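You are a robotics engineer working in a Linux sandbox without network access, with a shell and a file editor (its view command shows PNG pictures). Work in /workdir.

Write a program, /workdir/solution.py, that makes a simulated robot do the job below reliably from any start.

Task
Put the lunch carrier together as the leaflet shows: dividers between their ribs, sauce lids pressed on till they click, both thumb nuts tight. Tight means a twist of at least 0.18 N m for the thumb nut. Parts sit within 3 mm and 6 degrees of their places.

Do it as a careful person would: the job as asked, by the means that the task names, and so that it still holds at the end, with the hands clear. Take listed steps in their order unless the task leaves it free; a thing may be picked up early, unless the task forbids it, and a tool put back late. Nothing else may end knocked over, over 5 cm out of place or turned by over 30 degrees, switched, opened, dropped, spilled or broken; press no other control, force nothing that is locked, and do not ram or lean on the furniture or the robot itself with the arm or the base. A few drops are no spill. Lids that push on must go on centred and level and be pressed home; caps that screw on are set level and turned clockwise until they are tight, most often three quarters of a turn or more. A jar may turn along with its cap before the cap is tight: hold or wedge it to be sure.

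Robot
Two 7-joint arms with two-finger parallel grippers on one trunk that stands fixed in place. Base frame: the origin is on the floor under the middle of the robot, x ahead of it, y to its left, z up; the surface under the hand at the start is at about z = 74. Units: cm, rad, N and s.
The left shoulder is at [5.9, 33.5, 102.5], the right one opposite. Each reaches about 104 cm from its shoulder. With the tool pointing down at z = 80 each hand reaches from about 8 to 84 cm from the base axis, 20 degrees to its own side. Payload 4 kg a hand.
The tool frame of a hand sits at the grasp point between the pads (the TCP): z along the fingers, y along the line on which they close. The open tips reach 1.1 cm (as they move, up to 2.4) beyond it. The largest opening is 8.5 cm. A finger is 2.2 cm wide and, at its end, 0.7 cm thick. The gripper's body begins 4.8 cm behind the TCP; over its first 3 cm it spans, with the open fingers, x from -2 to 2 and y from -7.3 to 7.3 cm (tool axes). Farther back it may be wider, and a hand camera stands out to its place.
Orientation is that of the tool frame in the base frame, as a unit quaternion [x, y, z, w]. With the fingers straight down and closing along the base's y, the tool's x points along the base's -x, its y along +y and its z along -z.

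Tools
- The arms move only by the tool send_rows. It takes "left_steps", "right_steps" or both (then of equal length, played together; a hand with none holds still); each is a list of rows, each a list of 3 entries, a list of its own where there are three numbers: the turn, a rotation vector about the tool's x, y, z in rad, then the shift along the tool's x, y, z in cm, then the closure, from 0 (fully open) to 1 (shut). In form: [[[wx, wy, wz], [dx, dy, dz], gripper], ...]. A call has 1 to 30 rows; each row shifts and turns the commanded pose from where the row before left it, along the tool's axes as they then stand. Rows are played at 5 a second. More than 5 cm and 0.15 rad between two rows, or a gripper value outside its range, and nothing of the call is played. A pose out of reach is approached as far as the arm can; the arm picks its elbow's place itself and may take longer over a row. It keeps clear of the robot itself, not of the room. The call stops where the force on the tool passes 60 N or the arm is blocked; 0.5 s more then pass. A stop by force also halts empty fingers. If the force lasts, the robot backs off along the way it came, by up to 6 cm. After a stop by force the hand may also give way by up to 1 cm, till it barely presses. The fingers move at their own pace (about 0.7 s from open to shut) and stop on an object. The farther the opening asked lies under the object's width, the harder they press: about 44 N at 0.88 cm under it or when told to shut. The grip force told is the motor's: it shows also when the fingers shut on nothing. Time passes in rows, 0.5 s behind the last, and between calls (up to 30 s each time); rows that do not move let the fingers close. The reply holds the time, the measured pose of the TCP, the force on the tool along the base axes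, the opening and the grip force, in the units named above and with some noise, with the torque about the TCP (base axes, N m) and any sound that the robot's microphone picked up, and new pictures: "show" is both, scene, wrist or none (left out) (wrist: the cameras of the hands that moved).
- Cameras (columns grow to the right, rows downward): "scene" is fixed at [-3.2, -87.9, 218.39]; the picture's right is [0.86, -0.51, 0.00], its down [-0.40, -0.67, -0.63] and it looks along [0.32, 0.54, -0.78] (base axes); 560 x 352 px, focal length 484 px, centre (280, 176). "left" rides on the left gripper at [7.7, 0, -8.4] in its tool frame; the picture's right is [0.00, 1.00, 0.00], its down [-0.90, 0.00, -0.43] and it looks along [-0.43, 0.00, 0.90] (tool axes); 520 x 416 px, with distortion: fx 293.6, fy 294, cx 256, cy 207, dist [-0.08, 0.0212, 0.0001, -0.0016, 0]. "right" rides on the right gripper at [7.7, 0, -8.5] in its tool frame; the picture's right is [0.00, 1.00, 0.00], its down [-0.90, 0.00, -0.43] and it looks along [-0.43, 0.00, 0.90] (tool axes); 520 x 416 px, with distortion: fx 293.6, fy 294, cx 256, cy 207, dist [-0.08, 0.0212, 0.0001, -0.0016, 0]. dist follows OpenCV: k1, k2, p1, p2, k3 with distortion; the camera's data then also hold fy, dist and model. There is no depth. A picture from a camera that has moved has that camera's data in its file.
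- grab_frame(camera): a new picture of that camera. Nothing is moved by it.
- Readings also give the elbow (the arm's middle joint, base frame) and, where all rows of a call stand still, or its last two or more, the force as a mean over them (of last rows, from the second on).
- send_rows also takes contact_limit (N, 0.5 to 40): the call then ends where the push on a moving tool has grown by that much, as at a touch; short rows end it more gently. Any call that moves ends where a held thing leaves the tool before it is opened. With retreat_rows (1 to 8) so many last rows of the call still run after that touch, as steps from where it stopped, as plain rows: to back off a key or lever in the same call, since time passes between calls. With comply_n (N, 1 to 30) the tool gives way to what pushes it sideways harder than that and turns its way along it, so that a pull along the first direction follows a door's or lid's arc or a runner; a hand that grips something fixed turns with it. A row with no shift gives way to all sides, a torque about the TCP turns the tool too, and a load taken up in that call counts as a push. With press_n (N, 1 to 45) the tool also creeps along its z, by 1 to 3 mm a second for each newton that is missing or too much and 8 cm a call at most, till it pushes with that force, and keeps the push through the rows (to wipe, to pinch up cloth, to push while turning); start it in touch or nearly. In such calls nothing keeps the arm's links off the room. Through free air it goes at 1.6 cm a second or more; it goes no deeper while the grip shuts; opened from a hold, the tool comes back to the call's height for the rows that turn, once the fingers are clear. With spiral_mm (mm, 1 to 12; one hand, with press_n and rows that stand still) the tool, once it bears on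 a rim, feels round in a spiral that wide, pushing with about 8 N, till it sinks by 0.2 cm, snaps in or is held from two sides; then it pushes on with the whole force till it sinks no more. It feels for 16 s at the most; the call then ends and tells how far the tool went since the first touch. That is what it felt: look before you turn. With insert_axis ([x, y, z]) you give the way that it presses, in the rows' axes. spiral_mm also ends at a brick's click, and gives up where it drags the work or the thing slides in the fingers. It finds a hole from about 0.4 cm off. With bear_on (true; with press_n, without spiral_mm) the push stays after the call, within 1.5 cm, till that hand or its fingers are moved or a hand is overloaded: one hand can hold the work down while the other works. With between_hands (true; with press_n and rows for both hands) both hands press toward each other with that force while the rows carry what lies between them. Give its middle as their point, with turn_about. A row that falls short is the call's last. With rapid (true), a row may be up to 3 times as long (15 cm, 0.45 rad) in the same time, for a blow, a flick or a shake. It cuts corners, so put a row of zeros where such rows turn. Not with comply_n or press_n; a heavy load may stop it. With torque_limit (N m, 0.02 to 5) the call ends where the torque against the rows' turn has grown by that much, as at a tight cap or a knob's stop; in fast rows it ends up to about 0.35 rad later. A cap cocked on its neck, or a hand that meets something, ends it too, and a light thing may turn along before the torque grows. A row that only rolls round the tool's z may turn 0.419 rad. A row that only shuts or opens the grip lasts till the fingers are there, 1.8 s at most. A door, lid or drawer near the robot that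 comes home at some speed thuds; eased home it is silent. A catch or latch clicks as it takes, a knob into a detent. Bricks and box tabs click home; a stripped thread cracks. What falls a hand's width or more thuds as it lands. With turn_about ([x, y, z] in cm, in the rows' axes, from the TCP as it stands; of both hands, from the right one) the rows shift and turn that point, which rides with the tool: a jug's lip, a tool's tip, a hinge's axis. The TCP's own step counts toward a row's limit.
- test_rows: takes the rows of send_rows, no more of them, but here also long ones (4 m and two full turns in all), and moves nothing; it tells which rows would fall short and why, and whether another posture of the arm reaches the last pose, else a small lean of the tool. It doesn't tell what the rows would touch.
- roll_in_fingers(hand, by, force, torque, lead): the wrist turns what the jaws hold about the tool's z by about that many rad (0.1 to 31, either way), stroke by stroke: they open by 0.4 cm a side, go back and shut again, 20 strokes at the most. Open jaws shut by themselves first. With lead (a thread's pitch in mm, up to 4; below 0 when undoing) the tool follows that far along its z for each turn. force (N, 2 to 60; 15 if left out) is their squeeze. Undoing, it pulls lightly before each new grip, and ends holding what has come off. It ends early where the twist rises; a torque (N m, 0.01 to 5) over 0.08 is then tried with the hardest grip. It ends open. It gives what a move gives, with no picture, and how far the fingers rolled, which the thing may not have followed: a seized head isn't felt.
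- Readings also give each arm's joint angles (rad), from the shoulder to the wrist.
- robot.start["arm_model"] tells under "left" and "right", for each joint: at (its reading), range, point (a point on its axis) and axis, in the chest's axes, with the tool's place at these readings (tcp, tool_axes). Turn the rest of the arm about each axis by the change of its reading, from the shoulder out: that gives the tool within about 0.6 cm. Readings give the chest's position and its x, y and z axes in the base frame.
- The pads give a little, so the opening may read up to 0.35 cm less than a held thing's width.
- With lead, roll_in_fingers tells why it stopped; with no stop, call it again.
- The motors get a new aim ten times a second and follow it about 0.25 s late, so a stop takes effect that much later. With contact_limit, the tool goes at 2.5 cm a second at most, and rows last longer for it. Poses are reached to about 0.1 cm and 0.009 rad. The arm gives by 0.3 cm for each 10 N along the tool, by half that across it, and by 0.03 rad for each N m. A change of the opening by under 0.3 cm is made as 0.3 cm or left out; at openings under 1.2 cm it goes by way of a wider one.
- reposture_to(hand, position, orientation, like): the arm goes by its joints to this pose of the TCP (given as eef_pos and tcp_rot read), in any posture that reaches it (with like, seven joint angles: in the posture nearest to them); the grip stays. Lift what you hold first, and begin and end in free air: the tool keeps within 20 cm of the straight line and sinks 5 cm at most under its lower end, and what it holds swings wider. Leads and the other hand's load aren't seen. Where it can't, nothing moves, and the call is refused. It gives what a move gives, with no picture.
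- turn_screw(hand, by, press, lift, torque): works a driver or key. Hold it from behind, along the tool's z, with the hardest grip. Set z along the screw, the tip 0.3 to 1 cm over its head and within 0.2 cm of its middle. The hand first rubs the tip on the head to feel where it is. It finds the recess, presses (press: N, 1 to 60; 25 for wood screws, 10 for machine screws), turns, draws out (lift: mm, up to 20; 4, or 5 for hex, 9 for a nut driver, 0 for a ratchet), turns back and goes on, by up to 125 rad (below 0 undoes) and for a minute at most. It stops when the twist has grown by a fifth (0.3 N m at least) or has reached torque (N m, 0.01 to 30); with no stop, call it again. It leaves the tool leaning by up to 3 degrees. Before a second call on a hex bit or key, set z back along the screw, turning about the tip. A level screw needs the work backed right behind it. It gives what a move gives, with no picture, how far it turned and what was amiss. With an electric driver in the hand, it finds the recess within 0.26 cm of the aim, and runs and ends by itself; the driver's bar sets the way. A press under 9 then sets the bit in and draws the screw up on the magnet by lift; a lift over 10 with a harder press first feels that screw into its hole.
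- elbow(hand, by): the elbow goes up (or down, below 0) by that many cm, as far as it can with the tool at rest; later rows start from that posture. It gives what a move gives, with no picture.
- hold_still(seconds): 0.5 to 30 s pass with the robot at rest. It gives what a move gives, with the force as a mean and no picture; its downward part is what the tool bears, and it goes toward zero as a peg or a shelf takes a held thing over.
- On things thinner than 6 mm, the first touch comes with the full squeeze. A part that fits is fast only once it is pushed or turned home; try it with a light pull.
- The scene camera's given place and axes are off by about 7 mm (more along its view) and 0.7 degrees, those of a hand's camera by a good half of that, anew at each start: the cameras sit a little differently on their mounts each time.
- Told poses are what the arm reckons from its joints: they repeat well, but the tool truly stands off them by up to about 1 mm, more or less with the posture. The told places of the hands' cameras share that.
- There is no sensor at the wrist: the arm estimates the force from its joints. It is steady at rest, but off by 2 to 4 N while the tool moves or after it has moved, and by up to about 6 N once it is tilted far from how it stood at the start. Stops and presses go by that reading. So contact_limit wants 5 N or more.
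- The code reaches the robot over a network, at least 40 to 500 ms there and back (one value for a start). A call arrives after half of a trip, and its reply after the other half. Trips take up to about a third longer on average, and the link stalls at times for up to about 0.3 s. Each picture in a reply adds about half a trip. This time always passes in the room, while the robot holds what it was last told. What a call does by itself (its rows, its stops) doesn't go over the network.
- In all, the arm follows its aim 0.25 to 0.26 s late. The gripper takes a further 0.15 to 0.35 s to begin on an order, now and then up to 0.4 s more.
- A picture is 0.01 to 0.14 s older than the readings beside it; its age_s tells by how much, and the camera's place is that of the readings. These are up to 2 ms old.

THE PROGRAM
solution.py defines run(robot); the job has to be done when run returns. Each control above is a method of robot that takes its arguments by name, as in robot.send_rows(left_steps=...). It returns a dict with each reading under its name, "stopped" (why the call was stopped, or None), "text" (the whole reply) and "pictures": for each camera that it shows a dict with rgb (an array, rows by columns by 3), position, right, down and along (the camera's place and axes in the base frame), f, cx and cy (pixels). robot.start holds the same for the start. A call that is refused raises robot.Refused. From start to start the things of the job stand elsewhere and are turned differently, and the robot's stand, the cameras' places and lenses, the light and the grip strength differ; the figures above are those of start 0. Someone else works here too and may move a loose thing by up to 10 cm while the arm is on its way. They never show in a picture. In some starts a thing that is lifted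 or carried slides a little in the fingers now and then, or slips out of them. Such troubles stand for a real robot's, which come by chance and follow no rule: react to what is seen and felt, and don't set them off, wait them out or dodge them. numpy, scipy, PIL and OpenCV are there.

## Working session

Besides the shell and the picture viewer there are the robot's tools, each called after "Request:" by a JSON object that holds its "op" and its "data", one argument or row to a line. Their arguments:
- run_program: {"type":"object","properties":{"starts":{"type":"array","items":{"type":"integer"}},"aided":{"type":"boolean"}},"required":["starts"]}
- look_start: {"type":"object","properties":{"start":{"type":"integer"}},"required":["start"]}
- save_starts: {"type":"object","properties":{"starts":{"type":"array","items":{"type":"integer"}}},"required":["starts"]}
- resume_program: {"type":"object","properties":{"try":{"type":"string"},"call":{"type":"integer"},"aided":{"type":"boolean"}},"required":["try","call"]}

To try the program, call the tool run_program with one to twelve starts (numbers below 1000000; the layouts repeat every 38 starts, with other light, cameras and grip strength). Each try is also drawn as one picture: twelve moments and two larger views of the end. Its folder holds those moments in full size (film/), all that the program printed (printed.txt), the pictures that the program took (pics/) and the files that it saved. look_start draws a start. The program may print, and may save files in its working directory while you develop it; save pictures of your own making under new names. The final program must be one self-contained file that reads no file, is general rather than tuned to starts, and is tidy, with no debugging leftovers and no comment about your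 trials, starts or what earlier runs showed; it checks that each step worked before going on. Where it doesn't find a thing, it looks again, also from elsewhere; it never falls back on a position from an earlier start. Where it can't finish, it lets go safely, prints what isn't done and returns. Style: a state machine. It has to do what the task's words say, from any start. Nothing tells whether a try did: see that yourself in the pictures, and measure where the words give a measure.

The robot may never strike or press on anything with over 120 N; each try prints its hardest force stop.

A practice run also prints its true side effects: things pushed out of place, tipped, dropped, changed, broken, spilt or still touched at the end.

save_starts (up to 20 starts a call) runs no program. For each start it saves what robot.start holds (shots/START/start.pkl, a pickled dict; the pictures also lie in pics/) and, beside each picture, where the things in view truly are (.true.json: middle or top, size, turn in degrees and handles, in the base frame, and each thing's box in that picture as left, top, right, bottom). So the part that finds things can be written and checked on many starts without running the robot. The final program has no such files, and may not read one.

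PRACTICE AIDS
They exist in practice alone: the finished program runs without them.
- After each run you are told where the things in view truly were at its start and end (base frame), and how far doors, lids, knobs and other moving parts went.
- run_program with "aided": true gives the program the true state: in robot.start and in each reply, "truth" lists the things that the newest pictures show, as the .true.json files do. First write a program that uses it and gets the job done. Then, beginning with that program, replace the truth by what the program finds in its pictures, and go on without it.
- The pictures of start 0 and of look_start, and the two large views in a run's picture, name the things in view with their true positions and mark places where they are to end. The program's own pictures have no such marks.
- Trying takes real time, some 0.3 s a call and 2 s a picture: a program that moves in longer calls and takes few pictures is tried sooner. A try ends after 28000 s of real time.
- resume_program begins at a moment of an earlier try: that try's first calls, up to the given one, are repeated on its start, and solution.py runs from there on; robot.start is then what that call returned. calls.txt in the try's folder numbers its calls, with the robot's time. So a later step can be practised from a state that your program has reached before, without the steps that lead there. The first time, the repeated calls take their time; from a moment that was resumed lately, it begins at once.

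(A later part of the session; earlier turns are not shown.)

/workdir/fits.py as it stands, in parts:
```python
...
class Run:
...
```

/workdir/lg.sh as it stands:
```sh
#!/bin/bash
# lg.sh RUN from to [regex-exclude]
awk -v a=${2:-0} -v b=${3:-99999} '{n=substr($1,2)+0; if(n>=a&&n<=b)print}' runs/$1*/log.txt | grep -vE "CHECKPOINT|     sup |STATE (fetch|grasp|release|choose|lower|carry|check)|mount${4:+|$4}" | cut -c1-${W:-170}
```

Request:
{"op": "run_program", "data": {
  "starts": [9,12,13,16,17,19,21,23,24,25,27,28],
  "aided": true
}}

```text
start 9: the program ran to its end; ended at 1904 s after 825 calls; force stops 0; side effects: none; picture: runs/024_start9/film.png
truly, at the start (base frame, cm): lunch carrier frame middle [65.5, -2.0, 83.8], turned -92.0 degrees; blue enamel pot middle [70.8, 20.3, 77.5], turned -47.0 degrees; steel pot lid middle [72.7, -20.5, 75.6], turned -90.0 degrees; pot divider middle [62.2, -35.0, 76.5], turned -90.0 degrees; white enamel pot middle [51.0, 45.2, 77.4], turned -89.0 degrees; steel pot lid middle [72.7, -35.0, 75.6], turned -90.0 degrees; pot divider middle [56.7, -35.0, 76.5], turned -90.0 degrees; red enamel pot middle [71.2, 35.0, 77.5], turned -47.0 degrees; steel pot lid middle [58.9, -20.5, 75.6], turned -90.0 degrees; yellow sauce cup middle [51.0, 32.9, 76.1], turned 87.0 degrees; orange sauce cup middle [52.4, 4.8, 75.3], turned -144.0 degrees; handle bar middle [48.9, -22.0, 77.2], turned -90.0 degrees; yellow sauce lid middle [50.4, 17.2, 75.4], turned 178.0 degrees; thumb nut middle [51.2, -33.1, 75.6], turned 44.0 degrees; orange sauce lid middle [50.6, 24.4, 75.4], turned 178.0 degrees; thumb nut middle [50.9, -42.0, 75.6], turned 79.0 degrees
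truly, at the end (base frame, cm): lunch carrier frame middle [52.1, 3.0, 83.8], turned -52.0 degrees; steel pot lid middle [52.0, 3.0, 90.9], turned -97.0 degrees; handle bar middle [52.1, 3.0, 94.1], turned -52.0 degrees; thumb nut middle [56.1, -2.2, 92.9], turned -136.0 degrees; thumb nut middle [48.0, 8.2, 92.9], turned 105.0 degrees; enamel pot board middle [62.7, 28.1, 74.4], turned -92.0 degrees; pot lid board middle [62.7, -28.0, 75.1], turned -90.0 degrees
Setback with the orange cup: it is not where it was put
Setback with the divider: it has moved in the fingers
Setback with the divider: it has moved in the fingers
Setback with the divider: it has moved in the fingers
Setback with the divider: it has moved in the fingers
Setback with the orange cup: it is not where it was put
Setback with the yellow cap: it has been moved
Setback with the carrier: the fingers did not close on the nut
Setback with the carrier: the fingers did not close on the nut
Setback with the carrier: the fingers did not close on the nut
Setback with the carrier: the carrier has moved
Setback with the carrier: the carrier has moved
Setback with the carrier: the carrier has moved
Setback with the carrier: the carrier has moved
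Setback with the carrier: the carrier has moved
The lunch carrier is put together.

start 12: the program ran to its end; ended at 1368 s after 633 calls; force stops 0; side effects: none; picture: runs/024_start12/film.png
truly, at the start (base frame, cm): lunch carrier frame middle [65.8, 5.3, 83.8], turned -10.0 degrees; blue enamel pot middle [70.3, 30.0, 77.5], turned -43.0 degrees; steel pot lid middle [72.7, -12.4, 75.6], turned -92.0 degrees; pot divider middle [61.8, -26.6, 76.5], turned -92.0 degrees; white enamel pot middle [53.3, 44.2, 77.5], turned -43.0 degrees; steel pot lid middle [72.3, -26.9, 75.6], turned -92.0 degrees; pot divider middle [56.3, -26.4, 76.5], turned -92.0 degrees; red enamel pot middle [69.9, 44.7, 77.5], turned -43.0 degrees; steel pot lid middle [58.9, -12.0, 75.6], turned -92.0 degrees; yellow sauce cup middle [57.4, 33.2, 76.1], turned -88.0 degrees; orange sauce cup middle [51.8, 12.7, 75.3], turned 33.0 degrees; handle bar middle [48.9, -13.2, 77.2], turned -92.0 degrees; yellow sauce lid middle [50.1, 25.7, 75.4], turned -178.0 degrees; thumb nut middle [49.3, -25.7, 75.6], turned 178.0 degrees; orange sauce lid middle [49.9, 32.9, 75.4], turned -178.0 degrees; thumb nut middle [49.2, -31.5, 75.6], turned 178.0 degrees
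truly, at the end (base frame, cm): lunch carrier frame middle [52.8, 6.9, 83.8], turned -47.0 degrees; blue enamel pot middle [52.9, 6.9, 77.2], turned -47.0 degrees; steel pot lid middle [52.9, 6.8, 90.9], turned -106.0 degrees; white enamel pot middle [52.8, 7.0, 83.0], turned -47.0 degrees; steel pot lid middle [52.8, 7.1, 85.2], turned -64.0 degrees; red enamel pot middle [52.9, 6.9, 88.7], turned -47.0 degrees; steel pot lid middle [52.8, 6.9, 79.4], turned -94.0 degrees; handle bar middle [52.8, 6.9, 94.1], turned -47.0 degrees; thumb nut middle [48.4, 11.8, 92.9], turned -158.0 degrees; enamel pot board middle [61.8, 37.3, 74.4], turned -88.0 degrees
Setback with the divider: it has moved in the fingers
The lunch carrier is put together.

start 13: the program ran to its end; ended at 1403 s after 608 calls; force stops 0; side effects: none; picture: runs/024_start13/film.png
truly, at the start (base frame, cm): lunch carrier frame middle [74.7, 3.4, 83.8], turned -100.0 degrees; blue enamel pot middle [75.4, 24.7, 77.5], turned -48.0 degrees; steel pot lid middle [77.7, -15.5, 75.6], turned -90.0 degrees; pot divider middle [67.2, -30.0, 76.5], turned -90.0 degrees; white enamel pot middle [56.0, 45.6, 77.5], turned -92.0 degrees; steel pot lid middle [78.9, -31.7, 75.6], turned 148.0 degrees; pot divider middle [61.7, -30.0, 76.5], turned -90.0 degrees; red enamel pot middle [76.0, 39.4, 77.5], turned -48.0 degrees; steel pot lid middle [63.9, -15.5, 75.6], turned -90.0 degrees; yellow sauce cup middle [62.8, 28.8, 76.1], turned -93.0 degrees; orange sauce cup middle [62.4, 21.6, 76.1], turned -93.0 degrees; handle bar middle [53.9, -17.0, 77.2], turned -90.0 degrees; yellow sauce lid middle [55.0, 21.9, 75.4], turned 177.0 degrees; thumb nut middle [54.7, -29.5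, 75.6], turned 180.0 degrees; orange sauce lid middle [54.7, 30.6, 75.4], turned -112.0 degrees; thumb nut middle [56.3, -36.2, 75.6], turned -91.0 degrees
truly, at the end (base frame, cm): lunch carrier frame middle [56.4, 2.5, 83.8], turned -52.0 degrees; blue enamel pot middle [56.4, 2.6, 77.2], turned -52.0 degrees; steel pot lid middle [56.5, 2.4, 90.9], turned -82.0 degrees; white enamel pot middle [56.3, 2.4, 83.0], turned -52.0 degrees; handle bar middle [56.4, 2.4, 94.1], turned -52.0 degrees; thumb nut middle [52.4, 7.7, 92.9], turned -68.0 degrees; enamel pot board middle [67.4, 32.6, 74.4], turned -93.0 degrees
Setback with the orange cap: it is not where it was
The lunch carrier is put together.

start 16: the program ran to its end; ended at 1567 s after 672 calls; force stops 0; side effects: none; picture: runs/024_start16/film.png
truly, at the start (base frame, cm): lunch carrier frame middle [68.9, 7.1, 83.8], turned -17.0 degrees; blue enamel pot middle [71.0, 29.5, 77.5], turned -45.0 degrees; steel pot lid middle [72.7, -10.5, 75.6], turned -90.0 degrees; pot divider middle [62.2, -25.0, 76.5], turned -90.0 degrees; white enamel pot middle [54.4, 44.2, 77.5], turned -45.0 degrees; steel pot lid middle [72.7, -25.0, 75.6], turned -90.0 degrees; pot divider middle [56.7, -25.0, 76.5], turned -90.0 degrees; red enamel pot middle [71.0, 44.2, 77.5], turned -45.0 degrees; steel pot lid middle [58.9, -10.5, 75.6], turned -90.0 degrees; yellow sauce cup middle [58.2, 33.0, 76.1], turned -90.0 degrees; orange sauce cup middle [51.0, 8.2, 75.3], turned 74.0 degrees; handle bar middle [48.9, -12.0, 77.2], turned -90.0 degrees; yellow sauce lid middle [50.7, 25.8, 75.4], turned 180.0 degrees; thumb nut middle [49.7, -24.5, 75.6], turned 180.0 degrees; orange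 sauce lid middle [50.7, 33.0, 75.4], turned 180.0 degrees; thumb nut middle [49.7, -30.3, 75.6], turned 180.0 degrees
truly, at the end (base frame, cm): lunch carrier frame middle [51.3, 11.8, 83.8], turned -56.0 degrees; blue enamel pot middle [51.3, 11.9, 77.2], turned -56.0 degrees; steel pot lid middle [51.4, 11.8, 90.9], turned -113.0 degrees; white enamel pot middle [51.2, 11.8, 83.0], turned -56.0 degrees; steel pot lid middle [51.2, 11.9, 85.2], turned -71.0 degrees; red enamel pot middle [51.3, 11.8, 88.7], turned -55.0 degrees; steel pot lid middle [51.2, 11.9, 79.4], turned -98.0 degrees; handle bar middle [51.3, 11.8, 94.1], turned -56.0 degrees; thumb nut middle [55.0, 6.3, 92.9], turned 18.0 degrees; thumb nut middle [47.6, 17.2, 92.9], turned -157.0 degrees; enamel pot board middle [62.7, 37.0, 74.4], turned -90.0 degrees
Setback with the divider: it slipped out of the fingers
Setback with the orange cap: it slipped out of the fingers
Setback with the orange cap: there is no way to take the orange cap there
Setback with the orange cap: there is no way to take the orange cap there
Setback with the carrier: the carrier has moved
Setback with the carrier: the carrier has moved
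Setback with the carrier: the carrier has moved
The lunch carrier is put together.

start 17: the program ran to its end; ended at 1717 s after 659 calls; force stops 0; side effects: none; picture: runs/024_start17/film.png
truly, at the start (base frame, cm): lunch carrier frame middle [70.6, 15.1, 83.8], turned -25.0 degrees; blue enamel pot middle [70.5, 31.1, 77.5], turned -177.0 degrees; steel pot lid middle [73.6, -7.2, 75.6], turned -95.0 degrees; pot divider middle [62.0, -20.8, 76.5], turned -95.0 degrees; white enamel pot middle [50.2, 56.8, 77.5], turned -40.0 degrees; steel pot lid middle [72.5, -20.8, 75.6], turned -104.0 degrees; pot divider middle [56.5, -20.3, 76.5], turned -95.0 degrees; red enamel pot middle [71.7, 49.7, 77.5], turned -49.0 degrees; steel pot lid middle [59.9, -6.1, 75.6], turned -95.0 degrees; yellow sauce cup middle [58.1, 39.4, 76.1], turned -94.0 degrees; orange sauce cup middle [57.6, 32.2, 76.1], turned -94.0 degrees; handle bar middle [49.8, -6.8, 77.2], turned -95.0 degrees; yellow sauce lid middle [48.5, 33.7, 75.4], turned -58.0 degrees; thumb nut middle [49.9, -17.5, 75.6], turned -105.0 degrees; orange sauce lid middle [50.7, 39.9, 75.4], turned 176.0 degrees; thumb nut middle [49.1, -25.1, 75.6], turned 175.0 degrees
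truly, at the end (base frame, cm): lunch carrier frame middle [49.9, 11.4, 83.8], turned -55.0 degrees; blue enamel pot middle [50.0, 11.4, 77.2], turned 125.0 degrees; steel pot lid middle [50.0, 11.4, 90.9], turned -89.0 degrees; white enamel pot middle [50.0, 11.4, 83.0], turned -55.0 degrees; steel pot lid middle [50.1, 11.4, 85.2], turned -84.0 degrees; red enamel pot middle [50.0, 11.4, 88.7], turned -55.0 degrees; steel pot lid middle [50.1, 11.4, 79.4], turned -101.0 degrees; handle bar middle [49.9, 11.5, 94.1], turned -55.0 degrees; thumb nut middle [46.1, 16.8, 92.9], turned 160.0 degrees; thumb nut middle [53.8, 6.1, 92.9], turned -168.0 degrees; enamel pot board middle [62.9, 43.1, 74.4], turned -94.0 degrees
Setback with the yellow cap: it has been moved
Setback with the yellow cap: there is no way to take the yellow cap there
Setback with the bar: it does not go in
Setback with the carrier: the carrier has moved
Setback with the carrier: the fingers met something
Setback with the carrier: the carrier has moved
Setback with the carrier: the fingers met something
Setback with the carrier: the carrier has moved
The lunch carrier is put together.

start 19: the program ran to its end; ended at 1466 s after 692 calls; force stops 0; side effects: none; picture: runs/024_start19/film.png
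truly, at the start (base frame, cm): lunch carrier frame middle [71.2, 9.1, 83.8], turned 10.0 degrees; blue enamel pot middle [71.3, 28.1, 77.5], turned -11.0 degrees; steel pot lid middle [74.3, -11.3, 75.6], turned -91.0 degrees; pot divider middle [63.7, -25.7, 76.5], turned -91.0 degrees; white enamel pot middle [48.5, 49.2, 77.5], turned 8.0 degrees; steel pot lid middle [74.2, -25.8, 75.6], turned -91.0 degrees; pot divider middle [58.2, -25.7, 76.5], turned -91.0 degrees; red enamel pot middle [76.3, 45.5, 77.5], turned -177.0 degrees; steel pot lid middle [59.8, -13.0, 75.6], turned -85.0 degrees; yellow sauce cup middle [57.5, 34.7, 76.1], turned -87.0 degrees; orange sauce cup middle [52.8, 11.5, 75.3], turned 130.0 degrees; handle bar middle [49.0, -11.1, 77.2], turned -109.0 degrees; yellow sauce lid middle [50.4, 27.2, 75.4], turned -177.0 degrees; thumb nut middle [51.4, -23.9, 75.6], turned -89.0 degrees; orange sauce lid middle [50.0, 34.3, 75.4], turned -177.0 degrees; thumb nut middle [51.1, -30.9, 75.6], turned 179.0 degrees
truly, at the end (base frame, cm): lunch carrier frame middle [52.0, 8.1, 83.8], turned -49.0 degrees; blue enamel pot middle [52.0, 8.2, 77.2], turned -49.0 degrees; steel pot lid middle [52.0, 8.1, 90.9], turned -79.0 degrees; white enamel pot middle [52.0, 8.2, 83.0], turned -48.0 degrees; steel pot lid middle [52.0, 8.2, 85.2], turned -64.0 degrees; red enamel pot middle [52.0, 8.1, 88.7], turned 132.0 degrees; steel pot lid middle [52.0, 8.2, 79.4], turned -86.0 degrees; handle bar middle [52.0, 8.1, 94.1], turned -49.0 degrees; thumb nut middle [47.7, 13.1, 92.9], turned -61.0 degrees; thumb nut middle [56.3, 3.2, 92.9], turned 13.0 degrees; enamel pot board middle [61.8, 38.9, 74.4], turned -87.0 degrees
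Setback with the nut: it does not go on
Setback with the nut: it does not go on
Setback with the nut: it does not go on
Setback with the nut: it does not go on
The lunch carrier is put together.

start 21: the program ran to its end; ended at 1604 s after 653 calls; force stops 0; side effects: none; picture: runs/024_start21/film.png
truly, at the start (base frame, cm): lunch carrier frame middle [64.2, 7.9, 83.8], turned -44.0 degrees; blue enamel pot middle [71.0, 29.5, 77.5], turned -45.0 degrees; steel pot lid middle [73.6, -11.3, 75.6], turned -87.0 degrees; pot divider middle [63.9, -26.4, 76.5], turned -87.0 degrees; white enamel pot middle [54.4, 44.2, 77.5], turned -45.0 degrees; steel pot lid middle [74.4, -25.8, 75.6], turned -87.0 degrees; pot divider middle [58.4, -26.7, 76.5], turned -87.0 degrees; red enamel pot middle [71.0, 44.2, 77.5], turned -45.0 degrees; steel pot lid middle [59.8, -12.1, 75.6], turned -87.0 degrees; yellow sauce cup middle [58.2, 33.0, 76.1], turned -90.0 degrees; orange sauce cup middle [58.2, 25.8, 76.1], turned -90.0 degrees; handle bar middle [49.9, -14.1, 77.2], turned -87.0 degrees; yellow sauce lid middle [49.9, 25.1, 75.4], turned -76.0 degrees; thumb nut middle [51.4, -26.5, 75.6], turned -177.0 degrees; orange sauce lid middle [50.7, 33.0, 75.4], turned 180.0 degrees; thumb nut middle [51.3, -31.2, 75.6], turned 36.0 degrees
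truly, at the end (base frame, cm): lunch carrier frame middle [52.8, 7.3, 83.8], turned -50.0 degrees; steel pot lid middle [52.8, 7.3, 90.9], turned -95.0 degrees; handle bar middle [52.7, 7.3, 94.1], turned -49.0 degrees; thumb nut middle [48.5, 12.3, 92.9], turned -149.0 degrees; enamel pot board middle [62.7, 37.0, 74.4], turned -90.0 degrees
Setback with the red pot: it does not go in
Setback with the yellow cup: it slipped out of the fingers
Setback with the bar: it slipped out of the fingers
The lunch carrier is put together.

start 23: the program ran to its end; ended at 1668 s after 674 calls; force stops 0; side effects: none; picture: runs/024_start23/film.png
truly, at the start (base frame, cm): lunch carrier frame middle [71.7, 4.4, 83.8], turned -125.0 degrees; blue enamel pot middle [70.5, 24.9, 77.5], turned -48.0 degrees; steel pot lid middle [74.6, -15.7, 75.6], turned -86.0 degrees; pot divider middle [65.3, -31.0, 76.5], turned -86.0 degrees; white enamel pot middle [48.4, 44.7, 77.5], turned 101.0 degrees; steel pot lid middle [75.7, -30.2, 75.6], turned -86.0 degrees; pot divider middle [59.8, -31.4, 76.5], turned -86.0 degrees; red enamel pot middle [71.2, 39.6, 77.5], turned -48.0 degrees; steel pot lid middle [60.9, -16.8, 75.6], turned -86.0 degrees; yellow sauce cup middle [57.9, 29.0, 76.1], turned -93.0 degrees; orange sauce cup middle [52.5, 5.0, 75.3], turned -173.0 degrees; handle bar middle [51.0, -19.1, 77.2], turned -86.0 degrees; yellow sauce lid middle [50.1, 22.1, 75.4], turned 177.0 degrees; thumb nut middle [52.8, -31.5, 75.6], turned -176.0 degrees; orange sauce lid middle [50.6, 28.3, 75.4], turned 169.0 degrees; thumb nut middle [53.2, -37.2, 75.6], turned -176.0 degrees
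truly, at the end (base frame, cm): lunch carrier frame middle [53.4, 3.8, 83.8], turned 127.0 degrees; blue enamel pot middle [53.4, 3.8, 77.2], turned -53.0 degrees; steel pot lid middle [53.5, 3.8, 90.9], turned -77.0 degrees; handle bar middle [53.4, 3.7, 94.1], turned -52.0 degrees; thumb nut middle [49.4, 9.0, 92.9], turned -156.0 degrees; thumb nut middle [57.4, -1.5, 92.9], turned 32.0 degrees; enamel pot board middle [62.5, 32.8, 74.4], turned -93.0 degrees
Setback with the carrier: the carrier has moved
Setback with the carrier: the carrier has moved
The lunch carrier is put together.

start 24: the program ran to its end; ended at 1596 s after 676 calls; force stops 0; side effects: none; picture: runs/024_start24/film.png
truly, at the start (base frame, cm): lunch carrier frame middle [68.0, 9.0, 83.8], turned -101.0 degrees; blue enamel pot middle [71.0, 29.5, 77.5], turned -45.0 degrees; steel pot lid middle [76.1, -11.7, 75.6], turned -92.0 degrees; pot divider middle [65.1, -25.8, 76.5], turned -92.0 degrees; white enamel pot middle [52.1, 43.4, 77.5], turned 5.0 degrees; steel pot lid middle [75.6, -26.2, 75.6], turned -92.0 degrees; pot divider middle [59.6, -25.7, 76.5], turned -92.0 degrees; red enamel pot middle [71.0, 44.2, 77.5], turned -45.0 degrees; steel pot lid middle [62.3, -11.2, 75.6], turned -92.0 degrees; yellow sauce cup middle [58.2, 33.0, 76.1], turned -90.0 degrees; orange sauce cup middle [52.4, 9.4, 75.3], turned -32.0 degrees; handle bar middle [52.3, -12.4, 77.2], turned -92.0 degrees; yellow sauce lid middle [50.7, 25.8, 75.4], turned 180.0 degrees; thumb nut middle [52.7, -24.9, 75.6], turned 178.0 degrees; orange sauce lid middle [50.7, 33.0, 75.4], turned 180.0 degrees; thumb nut middle [52.5, -30.7, 75.6], turned 178.0 degrees
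truly, at the end (base frame, cm): lunch carrier frame middle [56.0, 10.7, 83.8], turned -94.0 degrees; blue enamel pot middle [55.9, 10.7, 77.2], turned -94.0 degrees; steel pot lid middle [56.0, 10.6, 90.9], turned -123.0 degrees; white enamel pot middle [55.9, 10.6, 83.0], turned -94.0 degrees; steel pot lid middle [56.0, 10.5, 85.2], turned -116.0 degrees; red enamel pot middle [56.0, 10.6, 88.7], turned -94.0 degrees; steel pot lid middle [56.0, 10.7, 79.4], turned -141.0 degrees; handle bar middle [56.0, 10.6, 94.1], turned -94.0 degrees; thumb nut middle [56.5, 17.2, 92.9], turned -37.0 degrees; thumb nut middle [55.5, 4.1, 92.9], turned 158.0 degrees; enamel pot board middle [62.7, 37.0, 74.4], turned -90.0 degrees
Setback with the nut: the carrier is not to be seen
Setback with the nut: it cannot be seated as it is held
The lunch carrier is put together.

start 25: the program ran to its end; ended at 1244 s after 564 calls; force stops 0; side effects: none; picture: runs/024_start25/film.png
truly, at the start (base frame, cm): lunch carrier frame middle [74.9, -0.9, 83.8], turned -14.0 degrees; blue enamel pot middle [76.0, 19.5, 77.5], turned -45.0 degrees; steel pot lid middle [77.7, -20.5, 75.6], turned -90.0 degrees; pot divider middle [67.2, -35.0, 76.5], turned -90.0 degrees; white enamel pot middle [54.9, 40.4, 77.5], turned -121.0 degrees; steel pot lid middle [77.7, -35.0, 75.6], turned -90.0 degrees; pot divider middle [61.7, -35.0, 76.5], turned -90.0 degrees; red enamel pot middle [76.0, 34.2, 77.5], turned -45.0 degrees; steel pot lid middle [63.9, -20.5, 75.6], turned -90.0 degrees; yellow sauce cup middle [63.2, 23.0, 76.1], turned -90.0 degrees; orange sauce cup middle [57.7, 3.7, 75.3], turned 38.0 degrees; handle bar middle [51.8, -21.5, 77.2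], turned 85.0 degrees; yellow sauce lid middle [55.7, 15.8, 75.4], turned 180.0 degrees; thumb nut middle [54.7, -34.5, 75.6], turned 180.0 degrees; orange sauce lid middle [55.7, 23.0, 75.4], turned 180.0 degrees; thumb nut middle [54.7, -40.3, 75.6], turned 180.0 degrees
truly, at the end (base frame, cm): lunch carrier frame middle [58.3, 0.2, 83.8], turned -44.0 degrees; blue enamel pot middle [58.3, 0.1, 77.2], turned -44.0 degrees; steel pot lid middle [58.4, 0.0, 90.9], turned -71.0 degrees; white enamel pot middle [58.3, 0.1, 83.0], turned -44.0 degrees; steel pot lid middle [58.3, 0.2, 85.2], turned -59.0 degrees; red enamel pot middle [58.3, 0.1, 88.7], turned -44.0 degrees; steel pot lid middle [58.4, 0.1, 79.4], turned -89.0 degrees; yellow sauce cup middle [60.1, -1.7, 87.7], turned -48.0 degrees; orange sauce cup middle [56.6, 1.7, 87.7], turned 53.0 degrees; handle bar middle [58.3, 0.1, 94.1], turned 136.0 degrees; yellow sauce lid middle [60.1, -1.7, 89.1], turned -102.0 degrees; thumb nut middle [63.0, -4.4, 93.0], turned 11.0 degrees; orange sauce lid middle [56.6, 1.7, 89.1], turned -90.0 degrees
Setback with the nut: it has moved in the fingers
Setback with the nut: it has moved in the fingers
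Setback with the nut: it has moved in the fingers
Setback with the nut: it has moved in the fingers
Setback with the nut: it is not where it was put
Setback with the nut: it has moved in the fingers
Setback with the nut: it has moved in the fingers
Setback with the nut: it has moved in the fingers
Not done: nut

start 27: the program ran to its end; ended at 566 s after 260 calls; force stops 0; side effects: vianda divider1 on the floor; picture: runs/024_start27/film.png
truly, at the start (base frame, cm): lunch carrier frame middle [64.3, -0.5, 83.8], turned 3.0 degrees; blue enamel pot middle [70.4, 19.6, 77.5], turned -47.0 degrees; steel pot lid middle [74.0, -22.4, 75.6], turned -90.0 degrees; pot divider middle [63.4, -36.9, 76.5], turned -90.0 degrees; white enamel pot middle [50.2, 41.8, 77.5], turned 90.0 degrees; steel pot lid middle [73.9, -36.9, 75.6], turned -90.0 degrees; pot divider middle [57.9, -36.8, 76.5], turned -90.0 degrees; red enamel pot middle [70.9, 34.3, 77.5], turned -47.0 degrees; steel pot lid middle [60.2, -22.3, 75.6], turned -90.0 degrees; yellow sauce cup middle [57.7, 23.5, 76.1], turned -92.0 degrees; orange sauce cup middle [56.4, 16.0, 76.1], turned -141.0 degrees; handle bar middle [50.2, -23.8, 77.2], turned -90.0 degrees; yellow sauce lid middle [49.9, 16.6, 75.4], turned 178.0 degrees; thumb nut middle [50.9, -36.3, 75.6], turned 180.0 degrees; orange sauce lid middle [50.2, 23.8, 75.4], turned 178.0 degrees; thumb nut middle [50.9, -42.1, 75.6], turned 180.0 degrees
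truly, at the end (base frame, cm): lunch carrier frame middle [54.1, -2.9, 83.8], turned -45.0 degrees; blue enamel pot middle [54.1, -2.9, 77.2], turned -45.0 degrees; steel pot lid middle [73.9, -22.4, 75.6], turned -90.0 degrees; white enamel pot middle [54.2, -2.9, 83.0], turned 135.0 degrees; steel pot lid middle [54.2, -2.8, 85.2], turned -75.0 degrees; pot divider middle [22.4, -16.5, 0.1], turned -154.0 degrees; red enamel pot middle [54.1, -2.8, 88.7], turned -45.0 degrees; steel pot lid middle [54.2, -2.9, 79.4], turned -106.0 degrees; yellow sauce cup middle [57.7, 23.5, 76.1], turned -92.0 degrees; orange sauce cup middle [56.4, 16.0, 76.1], turned -141.0 degrees; handle bar middle [50.1, -23.8, 77.2], turned -90.0 degrees; yellow sauce lid middle [49.9, 16.6, 75.4], turned 178.0 degrees; thumb nut middle [50.9, -36.3, 75.6], turned 180.0 degrees; orange sauce lid middle [50.2, 23.8, 75.4], turned 178.0 degrees; thumb nut middle [50.9, -42.1, 75.6], turned 180.0 degrees; pot lid board middle [63.9, -29.9, 75.1], turned -90.0 degrees
Setback with the divider: it slipped out of the fingers
Setback with the white pot: there is no way to take the divider there
Setback with the red pot: it is not where it was put
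The red pot is not to be found.
Not done: red pot, yellow cup, orange cup, yellow cap, orange cap, lid, bar, nut, nut

start 28: the program ran to its end; ended at 1448 s after 600 calls; force stops 0; side effects: none; picture: runs/024_start28/film.png
truly, at the start (base frame, cm): lunch carrier frame middle [60.8, 8.7, 83.8], turned 45.0 degrees; blue enamel pot middle [71.0, 29.5, 77.5], turned -45.0 degrees; steel pot lid middle [72.7, -10.5, 75.6], turned -90.0 degrees; pot divider middle [62.2, -25.0, 76.5], turned -90.0 degrees; white enamel pot middle [53.2, 47.5, 77.5], turned -78.0 degrees; steel pot lid middle [72.7, -25.0, 75.6], turned -90.0 degrees; pot divider middle [56.7, -25.0, 76.5], turned -90.0 degrees; red enamel pot middle [71.0, 44.2, 77.5], turned -45.0 degrees; steel pot lid middle [58.3, -12.0, 75.6], turned -11.0 degrees; yellow sauce cup middle [58.2, 33.0, 76.1], turned -90.0 degrees; orange sauce cup middle [58.2, 25.8, 76.1], turned -90.0 degrees; handle bar middle [48.9, -12.0, 77.2], turned -90.0 degrees; yellow sauce lid middle [50.7, 25.8, 75.4], turned 180.0 degrees; thumb nut middle [49.7, -24.5, 75.6], turned 180.0 degrees; orange sauce lid middle [50.7, 33.0, 75.4], turned 180.0 degrees; thumb nut middle [51.6, -32.1, 75.6], turned -2.0 degrees
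truly, at the end (base frame, cm): lunch carrier frame middle [51.9, 8.5, 83.8], turned 130.0 degrees; blue enamel pot middle [51.8, 8.4, 77.2], turned -50.0 degrees; steel pot lid middle [51.9, 8.5, 90.9], turned -109.0 degrees; white enamel pot middle [51.9, 8.5, 83.0], turned -50.0 degrees; steel pot lid middle [52.0, 8.4, 85.2], turned -68.0 degrees; red enamel pot middle [51.9, 8.4, 88.7], turned -50.0 degrees; steel pot lid middle [51.8, 8.4, 79.4], turned -3.0 degrees; handle bar middle [51.9, 8.4, 94.1], turned -49.0 degrees; thumb nut middle [56.1, 3.4, 92.9], turned 29.0 degrees; thumb nut middle [47.6, 13.5, 92.9], turned 26.0 degrees; enamel pot board middle [62.7, 37.0, 74.4], turned -90.0 degrees
Setback with the orange cap: it has been moved
The lunch carrier is put together.
```

```bash
cd /workdir
grep -h "END real" runs/024*/log.txt; for s in 27; do W=190 ./lg.sh 024_start$s 150 260 "held|refit"; done; grep -n "left the tool" -B4 -A2 runs/024_start27/moves.txt | cut -c1-220
```

```text
[633] END real 3425.14 cpu 100.27
[608] END real 3263.23 cpu 94.99
[672] END real 3744.32 cpu 136.14
[659] END real 4025.51 cpu 120.76
[692] END real 3508.12 cpu 109.78
[653] END real 3762.87 cpu 111.1
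[674] END real 3896.8 cpu 125.43
[676] END real 4067.24 cpu 106.72
[564] END real 2332.96 cpu 91.03
[260] END real 969.23 cpu 61.54
[600] END real 3466.31 cpu 101.56
[825] END real 4417.79 cpu 164.72
[150]   settled [ 0.03 -0.01  1.68] [-0.18 -0.07  0.24] [ 1.  -0.7 -0.4]
[152]   seated [ 0.06  0.03 -0.04] [ 0.1 -1.4  3.8]
[159]   rel [-0.01 -0.04  0.  ] tilt 0.22 yaw 0.0
[159] ==  white pot left 3.14 0.00,5.15,5.77 yaw 0.0 tilt 0.0 to 54.08,-2.90,80.18 yaw -45.2 tilt 0.0
[171]   last look [ 0.03 -0.02  0.  ] 0.73 146
[173]   at grasp [ 0.02  0.05 -0.03] gap 0.44 21.6
[184]   settled [-0.05  0.03  8.98] [-0.45  0.11  0.03] [-1.1 -1.1 -1.2]
[186]   seated [0.07 0.01 0.05] [0.5 0.9 4.6]
[193]   rel [0.01 0.08 0.03] tilt 0.12 yaw 0.04
[193] SETBACK there is no way to take the divider there
[193] STATE recover white pot 423.1
[195] STATE search white pot 429.4
[202]   at seat? 54.12,-2.88,80.22 yaw -45.2 tilt 0.5 0.7
[202]   rel [-0.03  0.06 -0.  ] tilt 0.5 yaw 0.01
[202] ==  lid right 4.16 0.00,0.00,2.96 yaw -75.0 tilt 0.0 to 54.16,-2.84,84.38 yaw -45.2 tilt 0.0
[212]   last look [ 0.01 -0.01 -0.  ] 0.63 97
[214]   at grasp [ 0.02 -0.01 -0.05] gap 1.95 23.7
[221]   settled [ 0.02 -0.01  1.78] [ 0.24 -0.14 -0.03] [ 0.3 -0.7 -0.7]
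[223]   seated [ 0.02  0.07 -0.06] [ 0.2 -1.7  4. ]
[230]   rel [-0.02  0.05 -0.04] tilt 0.18 yaw 0.0
[230] ==  red pot left 4.26 0.00,5.15,5.77 yaw 0.0 tilt 0.0 to 54.11,-2.93,91.79 yaw -45.2 tilt 0.0
[237]   last look [0.02 0.01 0.01] 0.7 148
[239]   at grasp [-0.01  0.04  0.01] gap 0.44 21.1
[247]   settled [ 0.02 -0.01 -2.54] [ 0.11 -0.15 -0.08] [ 0.2  0.  -2.7]
[249]   seated [ 0.05  0.06 -0.35] [ 1.2  0.4 -3.1]
[256] SETBACK it is not where it was put
[256] STATE recover red pot 557.9
[258] STATE search red pot 561.5
[258] STATE give_up red pot 561.5
[260] END real 969.23 cpu 61.54
95-[95] send_rows right 8 {'contact_limit': 8} [57.79, -35.29, 78.98] F [1.9, -1.1, 0.0] T [0.14, 0.19, 0.03] gap 1.85 0.0  | 
96-[96] send_rows right 2 {} [57.81, -35.29, 79.0] F [0.8, -2.0, 0.1] T [0.25, 0.01, -0.01] gap 0.29 19.0  | 
97-[97] send_rows right 5 {} [57.8, -35.26, 82.54] F [0.6, 0.7, -1.0] T [-0.24, 0.0, -0.05] gap 0.29 18.9  | 
98-[98] send_rows right 1 {'show': 'wrist'} [57.8, -35.27, 82.49] F [0.6, 0.6, -1.0] T [-0.24, 0.0, -0.05] gap 0.29 19.2  | 
99:[99] send_rows right 24 {} [54.87, -16.1, 82.52] F [0.7, -1.4, 0.1] T [0.23, -0.13, 0.09] gap 0.0 17.8 stopped in row 10 (right hand): the held thing left the tool; the commanded pose is now the measured one | 
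100-[100] send_rows right 3 {} [54.86, -16.14, 82.55] F [0.7, -1.2, -2.0] T [0.18, -0.04, 0.01] gap 0.0 18.0  | 
101-[101] send_rows right 6 {} [54.83, -16.06, 87.59] F [2.0, 0.3, -2.6] T [-0.14, 0.2, -0.13] gap 0.0 17.9  | 
```

```bash
cd /workdir && for s in 16 21; do echo "== $s"; grep -n "left the tool" -B2 -A1 runs/024_start$s/moves.txt | cut -c1-200; grep -E "SETBACK|located|at seat" runs/024_start$s/log.txt | cut -c1-150; done
```

```text
== 16
109-[109] send_rows right 2 {} [56.74, -23.55, 79.08] F [1.3, 1.5, -0.8] T [-0.31, 0.41, 0.06] gap 0.29 24.9  | 
110-[110] send_rows right 5 {} [56.76, -23.58, 82.57] F [0.6, 0.3, -1.2] T [-0.24, 0.15, -0.17] gap 0.0 24.0  | 
111:[111] send_rows right 1 {'show': 'wrist'} [56.76, -23.57, 82.57] F [0.8, 0.3, -1.3] T [-0.24, 0.2, -0.18] gap 0.0 24.4 stopped in row 1 (right hand): the held thing left the tool; the commanded po
112-[112] send_rows right 3 {} [56.75, -23.57, 82.56] F [0.7, 0.4, -1.2] T [-0.25, 0.18, -0.18] gap 0.0 23.8  | 
--
382-[382] send_rows left 5 {} [50.5, 32.72, 80.76] F [-0.9, -1.8, 0.0] T [0.13, -0.02, -0.06] gap 4.19 16.9  | 
383-[383] send_rows left 1 {'show': 'wrist'} [50.5, 32.72, 80.79] F [-1.0, -1.8, 0.1] T [0.14, -0.04, -0.04] gap 4.19 17.5  | 
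384:[384] send_rows left 28 {} [51.73, 27.39, 89.73] F [-0.7, -0.6, 0.6] T [0.08, -0.04, -0.03] gap 3.55 0.0 stopped in row 13 (left hand): the held thing left the tool; the commanded pose is now the 
385-[385] send_rows left 3 {} [51.71, 27.39, 89.75] F [-0.6, -0.7, 0.5] T [0.09, -0.03, 0.0] gap 3.55 0.1  | 
[111] SETBACK it slipped out of the fingers
[119]   located divider 56.66,-24.98,74.70 yaw 90.0 tilt 0.6 0.56
[384] SETBACK it slipped out of the fingers
[392]   located orange cap 51.82,29.13,76.35 yaw -92.5 tilt 168.5 0.63
[392] SETBACK there is no way to take the orange cap there
[401]   located orange cap 51.78,29.16,76.32 yaw -177.3 tilt 168.4 0.62
[401] SETBACK there is no way to take the orange cap there
[410]   located orange cap 51.57,29.08,74.74 yaw 3.0 tilt 3.5 0.58
[610] SETBACK the carrier has moved
[614] SETBACK the carrier has moved
[618] SETBACK the carrier has moved
== 21
265-[265] send_rows left 2 {} [56.94, 34.0, 77.86] F [0.3, 0.6, -0.5] T [-0.24, 0.23, -0.03] gap 0.6 23.4  | 
266-[266] send_rows left 5 {} [56.93, 34.02, 81.34] F [0.1, 3.3, -0.7] T [-0.68, 0.22, -0.11] gap 0.0 1.8  | 
267:[267] send_rows left 1 {'show': 'wrist'} [56.92, 34.02, 81.3] F [0.0, 3.5, -0.7] T [-0.73, 0.2, -0.13] gap 0.0 19.9 stopped in row 1 (left hand): the held thing left the tool; the commanded pose i
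268-[268] send_rows left 3 {} [56.92, 34.02, 81.31] F [0.1, 3.4, -0.8] T [-0.71, 0.22, -0.13] gap 0.0 20.1  | 
--
432-[432] send_rows right 8 {'contact_limit': 8} [49.8, -14.09, 80.02] F [-0.7, 2.0, 0.9] T [-0.41, -0.08, 0.19] gap 3.56 0.1  | 
433-[433] send_rows right 2 {} [49.79, -14.09, 80.04] F [-0.7, 2.0, 1.7] T [-0.55, -0.11, 0.23] gap 1.56 24.7  | 
434:[434] send_rows right 5 {} [49.81, -14.0, 83.61] F [-1.0, 2.0, -0.1] T [-0.26, -0.26, -0.1] gap 0.0 20.3 stopped in row 5 (right hand): the held thing left the tool; the commanded pose is now the 
435-[435] send_rows right 3 {} [49.81, -14.0, 83.61] F [-1.0, 2.0, -0.2] T [-0.28, -0.27, -0.11] gap 0.0 20.1  | 
[240] SETBACK it does not go in
[267] SETBACK it slipped out of the fingers
[275]   located yellow cup 58.10,32.94,74.68 yaw 3.0 tilt 1.2 0.74
[434] SETBACK it slipped out of the fingers
[442]   located bar 49.84,-13.97,74.74 yaw 93.2 tilt 0.6 0.61
```

```bash
cd /workdir && export OMP_NUM_THREADS=1; W=230 ./lg.sh 024_start27 99 140 "held"; W=230 ./lg.sh 024_start16 384 440 "held|last"; cat fits.py | head -60
```

```text
[99] SETBACK it slipped out of the fingers
[99] STATE recover divider 230.8
[101] STATE search divider 234.1
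[107]     candidates divider ['0.46 63.31,-34.74,74.69 yaw 89.6 tilt 0.2', '0.43 63.31,-33.61,74.70 yaw 89.6 tilt 0.2']
[107]     candidates divider ['0.72 63.29,-36.94,78.13 yaw 89.6 tilt 179.9', '0.68 56.50,-24.52,79.78 yaw 117.1 tilt 179.6']
[107]   located divider 56.50,-24.52,79.78 yaw 117.1 tilt 179.6 0.68
[107]   refit frame 54.06,-2.92,73.95 yaw -45.2 tilt 0.1 moved [-0.06  0.   -0.02] sup 0.6 281 [0.02 0.03 0.04]
[107] ==  divider right 8.81 1.50,-0.00,4.27 yaw 180.0 tilt 0.0 to 54.17,-2.96,74.80 yaw 134.7 tilt 0.0
[109]   refit divider 63.33,-36.90,74.60 yaw 89.6 tilt 0.6 moved [ 0.08  0.02 -0.09] sup 0.7 79 [0.07 0.06 0.17]
[111]   refit divider 63.31,-36.89,74.67 yaw 89.6 tilt 0.5 moved [-0.02  0.01  0.07] sup 0.72 158 [0.03 0.04 0.05]
[113]   last look [ 0.02 -0.    0.  ] 0.81 68
[115]   at grasp [ 0.11 -0.   -0.04] gap 0.29 19.0
[117]      ends [-0.91 -0.34] [ True  True]
[119]      ends [0.09 0.66] [ True  True]
[119]   refit blue pot 54.05,-2.96,74.51 yaw 134.6 tilt 0.2 moved [-0.1 -0.   0. ] sup 0.68 191 [0.03 0.03 0.07]
[121]      ends [4.09 0.66] [False  True]
[121]   refit blue pot 54.08,-2.93,74.54 yaw 134.5 tilt 0.1 moved [0.02 0.03 0.03] sup 0.56 308 [0.03 0.02 0.04]
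[126]   settled [-0.07 -0.11  1.9 ] [ 0.05 -0.    0.1 ] [ 1.4  0.4 -0.6]
[128]   seated [-0.06 -0.    0.  ] [ 0.2 -1.6  2.2]
[135]   refit divider 53.82,-2.74,74.91 yaw 134.7 tilt 0.4 moved [-0.26  0.2   0.07] sup 0.75 120 [0.09 0.1  0.09]
[135]   rel [0.   0.03 0.07] tilt 0.44 yaw 0.25
[135] ==  lid right 4.12 0.00,0.00,2.96 yaw -150.0 tilt 0.0 to 54.09,-2.95,78.70 yaw 134.5 tilt 0.0
[137]   refit lid 60.11,-22.36,74.72 yaw 0.0 tilt 0.2 moved [-0.    0.01 -0.02] sup 0.74 117 [0.02 0.04 0.09]
[139]   refit lid 60.11,-22.36,74.73 yaw 0.0 tilt 0.1 moved [-0.01 -0.    0.01] sup 0.73 234 [0.02 0.01 0.03]
[384]    KEY heard thud
[384] SETBACK it slipped out of the fingers
[384] STATE recover orange cap 775.7
[386] STATE search orange cap 778.9
[392]     candidates cap ['0.56 51.56,29.07,74.72 yaw -3.0 tilt 4.5']
[392]     candidates cap ['0.63 51.82,29.13,76.35 yaw -92.5 tilt 168.5', '0.32 51.21,13.52,87.80 yaw 14.8 tilt 92.4']
[392]   located orange cap 51.82,29.13,76.35 yaw -92.5 tilt 168.5 0.63
[392]   refit frame 52.17,7.97,73.96 yaw 135.2 tilt 0.1 moved [ 0.02 -0.01 -0.02] sup 0.49 161 [0.04 0.03 0.08]
[392] SETBACK there is no way to take the orange cap there
[392] STATE recover orange cap 792.4
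[394] STATE search orange cap 801.3
[401]     candidates cap ['0.61 51.54,29.10,74.73 yaw 3.1 tilt 4.2']
[401]     candidates cap ['0.62 51.78,29.16,76.32 yaw -177.3 tilt 168.4']
[401]   located orange cap 51.78,29.16,76.32 yaw -177.3 tilt 168.4 0.62
[401] SETBACK there is no way to take the orange cap there
[401] STATE recover orange cap 819.9
[403] STATE search orange cap 828.5
[410]     candidates cap ['0.58 51.57,29.08,74.74 yaw 3.0 tilt 3.5']
[410]     candidates cap ['0.65 51.77,29.15,76.33 yaw -92.6 tilt 170.6']
[410]   located orange cap 51.57,29.08,74.74 yaw 3.0 tilt 3.5 0.58
[410] ==  orange cap left 4.86 -0.21,-0.21,2.57 yaw 45.0 tilt 0.0 to 50.64,9.68,88.39 yaw 135.3 tilt 0.0
[413]   refit orange cap 51.56,29.10,74.86 yaw 3.0 tilt 2.9 moved [-0.01  0.02  0.12] sup 0.53 80 [0.06 0.05 0.15]
[415]   refit orange cap 51.62,29.07,74.73 yaw 3.0 tilt 1.1 moved [ 0.07 -0.03 -0.13] sup 0.58 160 [0.03 0.02 0.05]
[419]   at grasp [-0.02  0.04 -0.03] gap 4.13 16.9
[423]   refit red pot 52.27,7.99,86.09 yaw 135.4 tilt 0.3 moved [ 0.06 -0.01  0.07] sup 0.62 109 [0.04 0.02 0.06]
[423]   refit orange cup 50.64,9.74,86.39 yaw 135.3 tilt 0.0 moved [-0.    0.06  0.08] sup 0.53 89 [0.04 0.03 0.09]
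[425]   refit red pot 52.22,8.01,86.03 yaw 135.3 tilt 0.2 moved [-0.05  0.01 -0.05] sup 0.51 217 [0.02 0.02 0.02]
[425]   refit orange cup 50.63,9.73,86.37 yaw 135.3 tilt 0.1 moved [-0.01 -0.01 -0.02] sup 0.44 138 [0.02 0.02 0.05]
[426]   settled [0.01 0.01 0.86] [-0.09 -0.1   0.02] [ 0.  -0.5 -0.5]
[428]   seated [-0.    0.04  0.19] [-0.8 -0.7  1.4]
[430] STATE press orange cap 897.2
[434]    KEY heard snap
[434]   touch [ 0.01 -0.    0.13] [-0.2 -0.5  1.2]
[435]   press 14 [ 0.01 -0.01  0.09] [-1.6  0.2 13.5] snap
[436]   short [-0.02  0.01 -0.85] time_s: 907.2
from dbg import *
import sys,glob,os,json
def rd(f):
    out=[]
    with open(f,'rb') as h:
        while True:
            try: out.append(pickle.load(h))
            except EOFError: return out
class Run:
    def __init__(s,d):
        s.d=d=sorted(glob.glob(f'/workdir/runs/{d}*'),key=len)[0]; s.meta={}
        for m in rd(d+'/views.pk'): s.meta[(m['call'],m['hand'])]=m
        s.bycall={k[0]:m for k,m in s.meta.items()}
        s.fits=rd(d+'/fits.pk') if os.path.exists(d+'/fits.pk') else []
        s.files={}
        s.lens={h:json.load(open(f'/workdir/shots/0/pics/000_{h}.json')) for h in HANDS}
    def file(s,call,hand):
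        m=s.meta[(call,hand)]
        if not s.files:
            for f in glob.glob(s.d+'/pics/*.json'):
                if 'scene' in f or 'true' in f: continue
                s.files[f[:-5]+'.png']=np.array(json.load(open(f))['position'])
        f=f'{s.d}/pics/{call:03d}_{hand}.png'
        want=(m['tool']@MOUNT)[:3,3]
        if f in s.files and np.linalg.norm(s.files[f]-want)<.4: return f
        c=[f for f in s.files if hand in f and np.linalg.norm(s.files[f]-want)<.3]
        return min(c,key=lambda f:abs(int(os.path.basename(f).split('_')[0])-call))
    def view(s,call,hand=None,camera=None):
        m=s.meta[(call,hand)] if hand else s.bycall[call]
        rgb=cv2.imread(s.file(call,m['hand']))[:,:,::-1].copy()
        if camera is None:
            camera=Camera(dict(s.lens[m['hand']],rgb=rgb)); camera.mount=m['mount'].copy()
        v=View(camera,rgb,m['tool'],m['gap']); v.call=call; v.truth=m['truth']; v.hand=m['hand']; return v
    def unpack(s,f):
        vs=[]
        for c,load in f['views']:
            v=s.view(c); v.load=[(SHAPES[k],P) for k,P in load]; vs.append(v)
        return vs,SHAPES[f['kind']],f['T'],[(SHAPES[k],P) for k,P in f['others']]
if __name__=='__main__':
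    r=Run(sys.argv[1]); ims=[];lab=[]; crop=int(os.environ.get('CROP',0))
    for a in sys.argv[2:]:
        call,_,kind=a.partition(':'); fs=[f for f in r.fits if f['call']==int(call) and kind in f['kind']]
        if not fs or kind=='raw':
            im=cv2.resize(r.view(int(call)).rgb[:,:,::-1],None,fx=1.5,fy=1.5,interpolation=cv2.INTER_CUBIC); ims.append(im); lab.append(a); continue
        for f in fs:
            vs,sh,T,o=r.unpack(f)
            for v in (vs if os.environ.get('ALL') else vs[-1:]):
                im=draw(v,[(sh,T)],3,crop or None,o); ims.append(im if crop else cv2.resize(im,None,fx=.5,fy=.5,interpolation=cv2.INTER_AREA)); lab.append(f"{v.call} {f['kind']}")
    montage(ims,'/workdir/v/m.png',int(os.environ.get('COLS',2)),1,lab)
```

```bash
cd /workdir && export OMP_NUM_THREADS=1; CROP=420 COLS=4 ALL=1 python fits.py 024_start27 107:divider 98:raw 109:raw 111:raw 113:raw 117:raw; python - <<'E'
from fits import *
r=Run('024_start27')
for c in sorted(r.bycall):
    if 98<=c<=140:
        t=[(x['centre'],x['yaw'],x['foot_top_z']) for x in r.bycall[c]['truth'] or [] if 'divider' in x['name']]
        print(c,t)
E
```

```text
98 [([63.4, -36.9, 76.5], -90.0, [74.8, 78.2]), ([57.8, -36.8, 80.0], -90.0, [78.3, 81.7])]
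103 [([63.4, -36.9, 76.5], -90.0, [74.8, 78.2]), ([56.5, -24.5, 78.1], -63.0, [76.4, 79.8])]
105 [([63.4, -36.9, 76.5], -90.0, [74.8, 78.2]), ([56.5, -24.5, 78.1], -63.0, [76.4, 79.8])]
107 [([63.4, -36.9, 76.5], -90.0, [74.8, 78.2]), ([56.5, -24.5, 78.1], -63.0, [76.4, 79.8])]
109 [([63.4, -36.9, 76.5], -90.0, [74.8, 78.2]), ([56.5, -24.5, 78.1], -63.0, [76.4, 79.8])]
111 [([63.4, -36.9, 76.5], -90.0, [74.8, 78.2]), ([56.5, -24.5, 78.1], -63.0, [76.4, 79.8])]
113 [([63.4, -36.9, 76.5], -90.0, [74.8, 78.2]), ([56.5, -24.5, 78.1], -63.0, [76.4, 79.8])]
117 [([63.4, -36.8, 80.0], -90.0, [78.3, 81.7]), ([56.6, -24.5, 78.1], -63.0, [76.4, 79.8])]
119 [([54.0, -3.1, 97.4], -45.0, [95.7, 99.1]), ([56.6, -24.5, 78.1], -63.0, [76.4, 79.8])]
121 [([53.9, -3.1, 80.5], -45.0, [78.8, 82.2]), ([56.6, -24.5, 78.1], -63.0, [76.4, 79.8])]
132 [([54.1, -3.0, 76.6], -45.0, [74.9, 78.3]), ([56.6, -24.5, 78.1], -63.0, [76.4, 79.8])]
135 [([54.1, -3.0, 76.6], -45.0, [74.9, 78.3]), ([56.6, -24.5, 78.1], -63.0, [76.4, 79.8])]
137 [([54.1, -3.0, 76.6], -45.0, [74.9, 78.3]), ([56.6, -24.5, 78.1], -63.0, [76.4, 79.8])]
139 [([54.1, -3.0, 76.6], -45.0, [74.9, 78.3]), ([56.6, -24.5, 78.1], -63.0, [76.4, 79.8])]
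```

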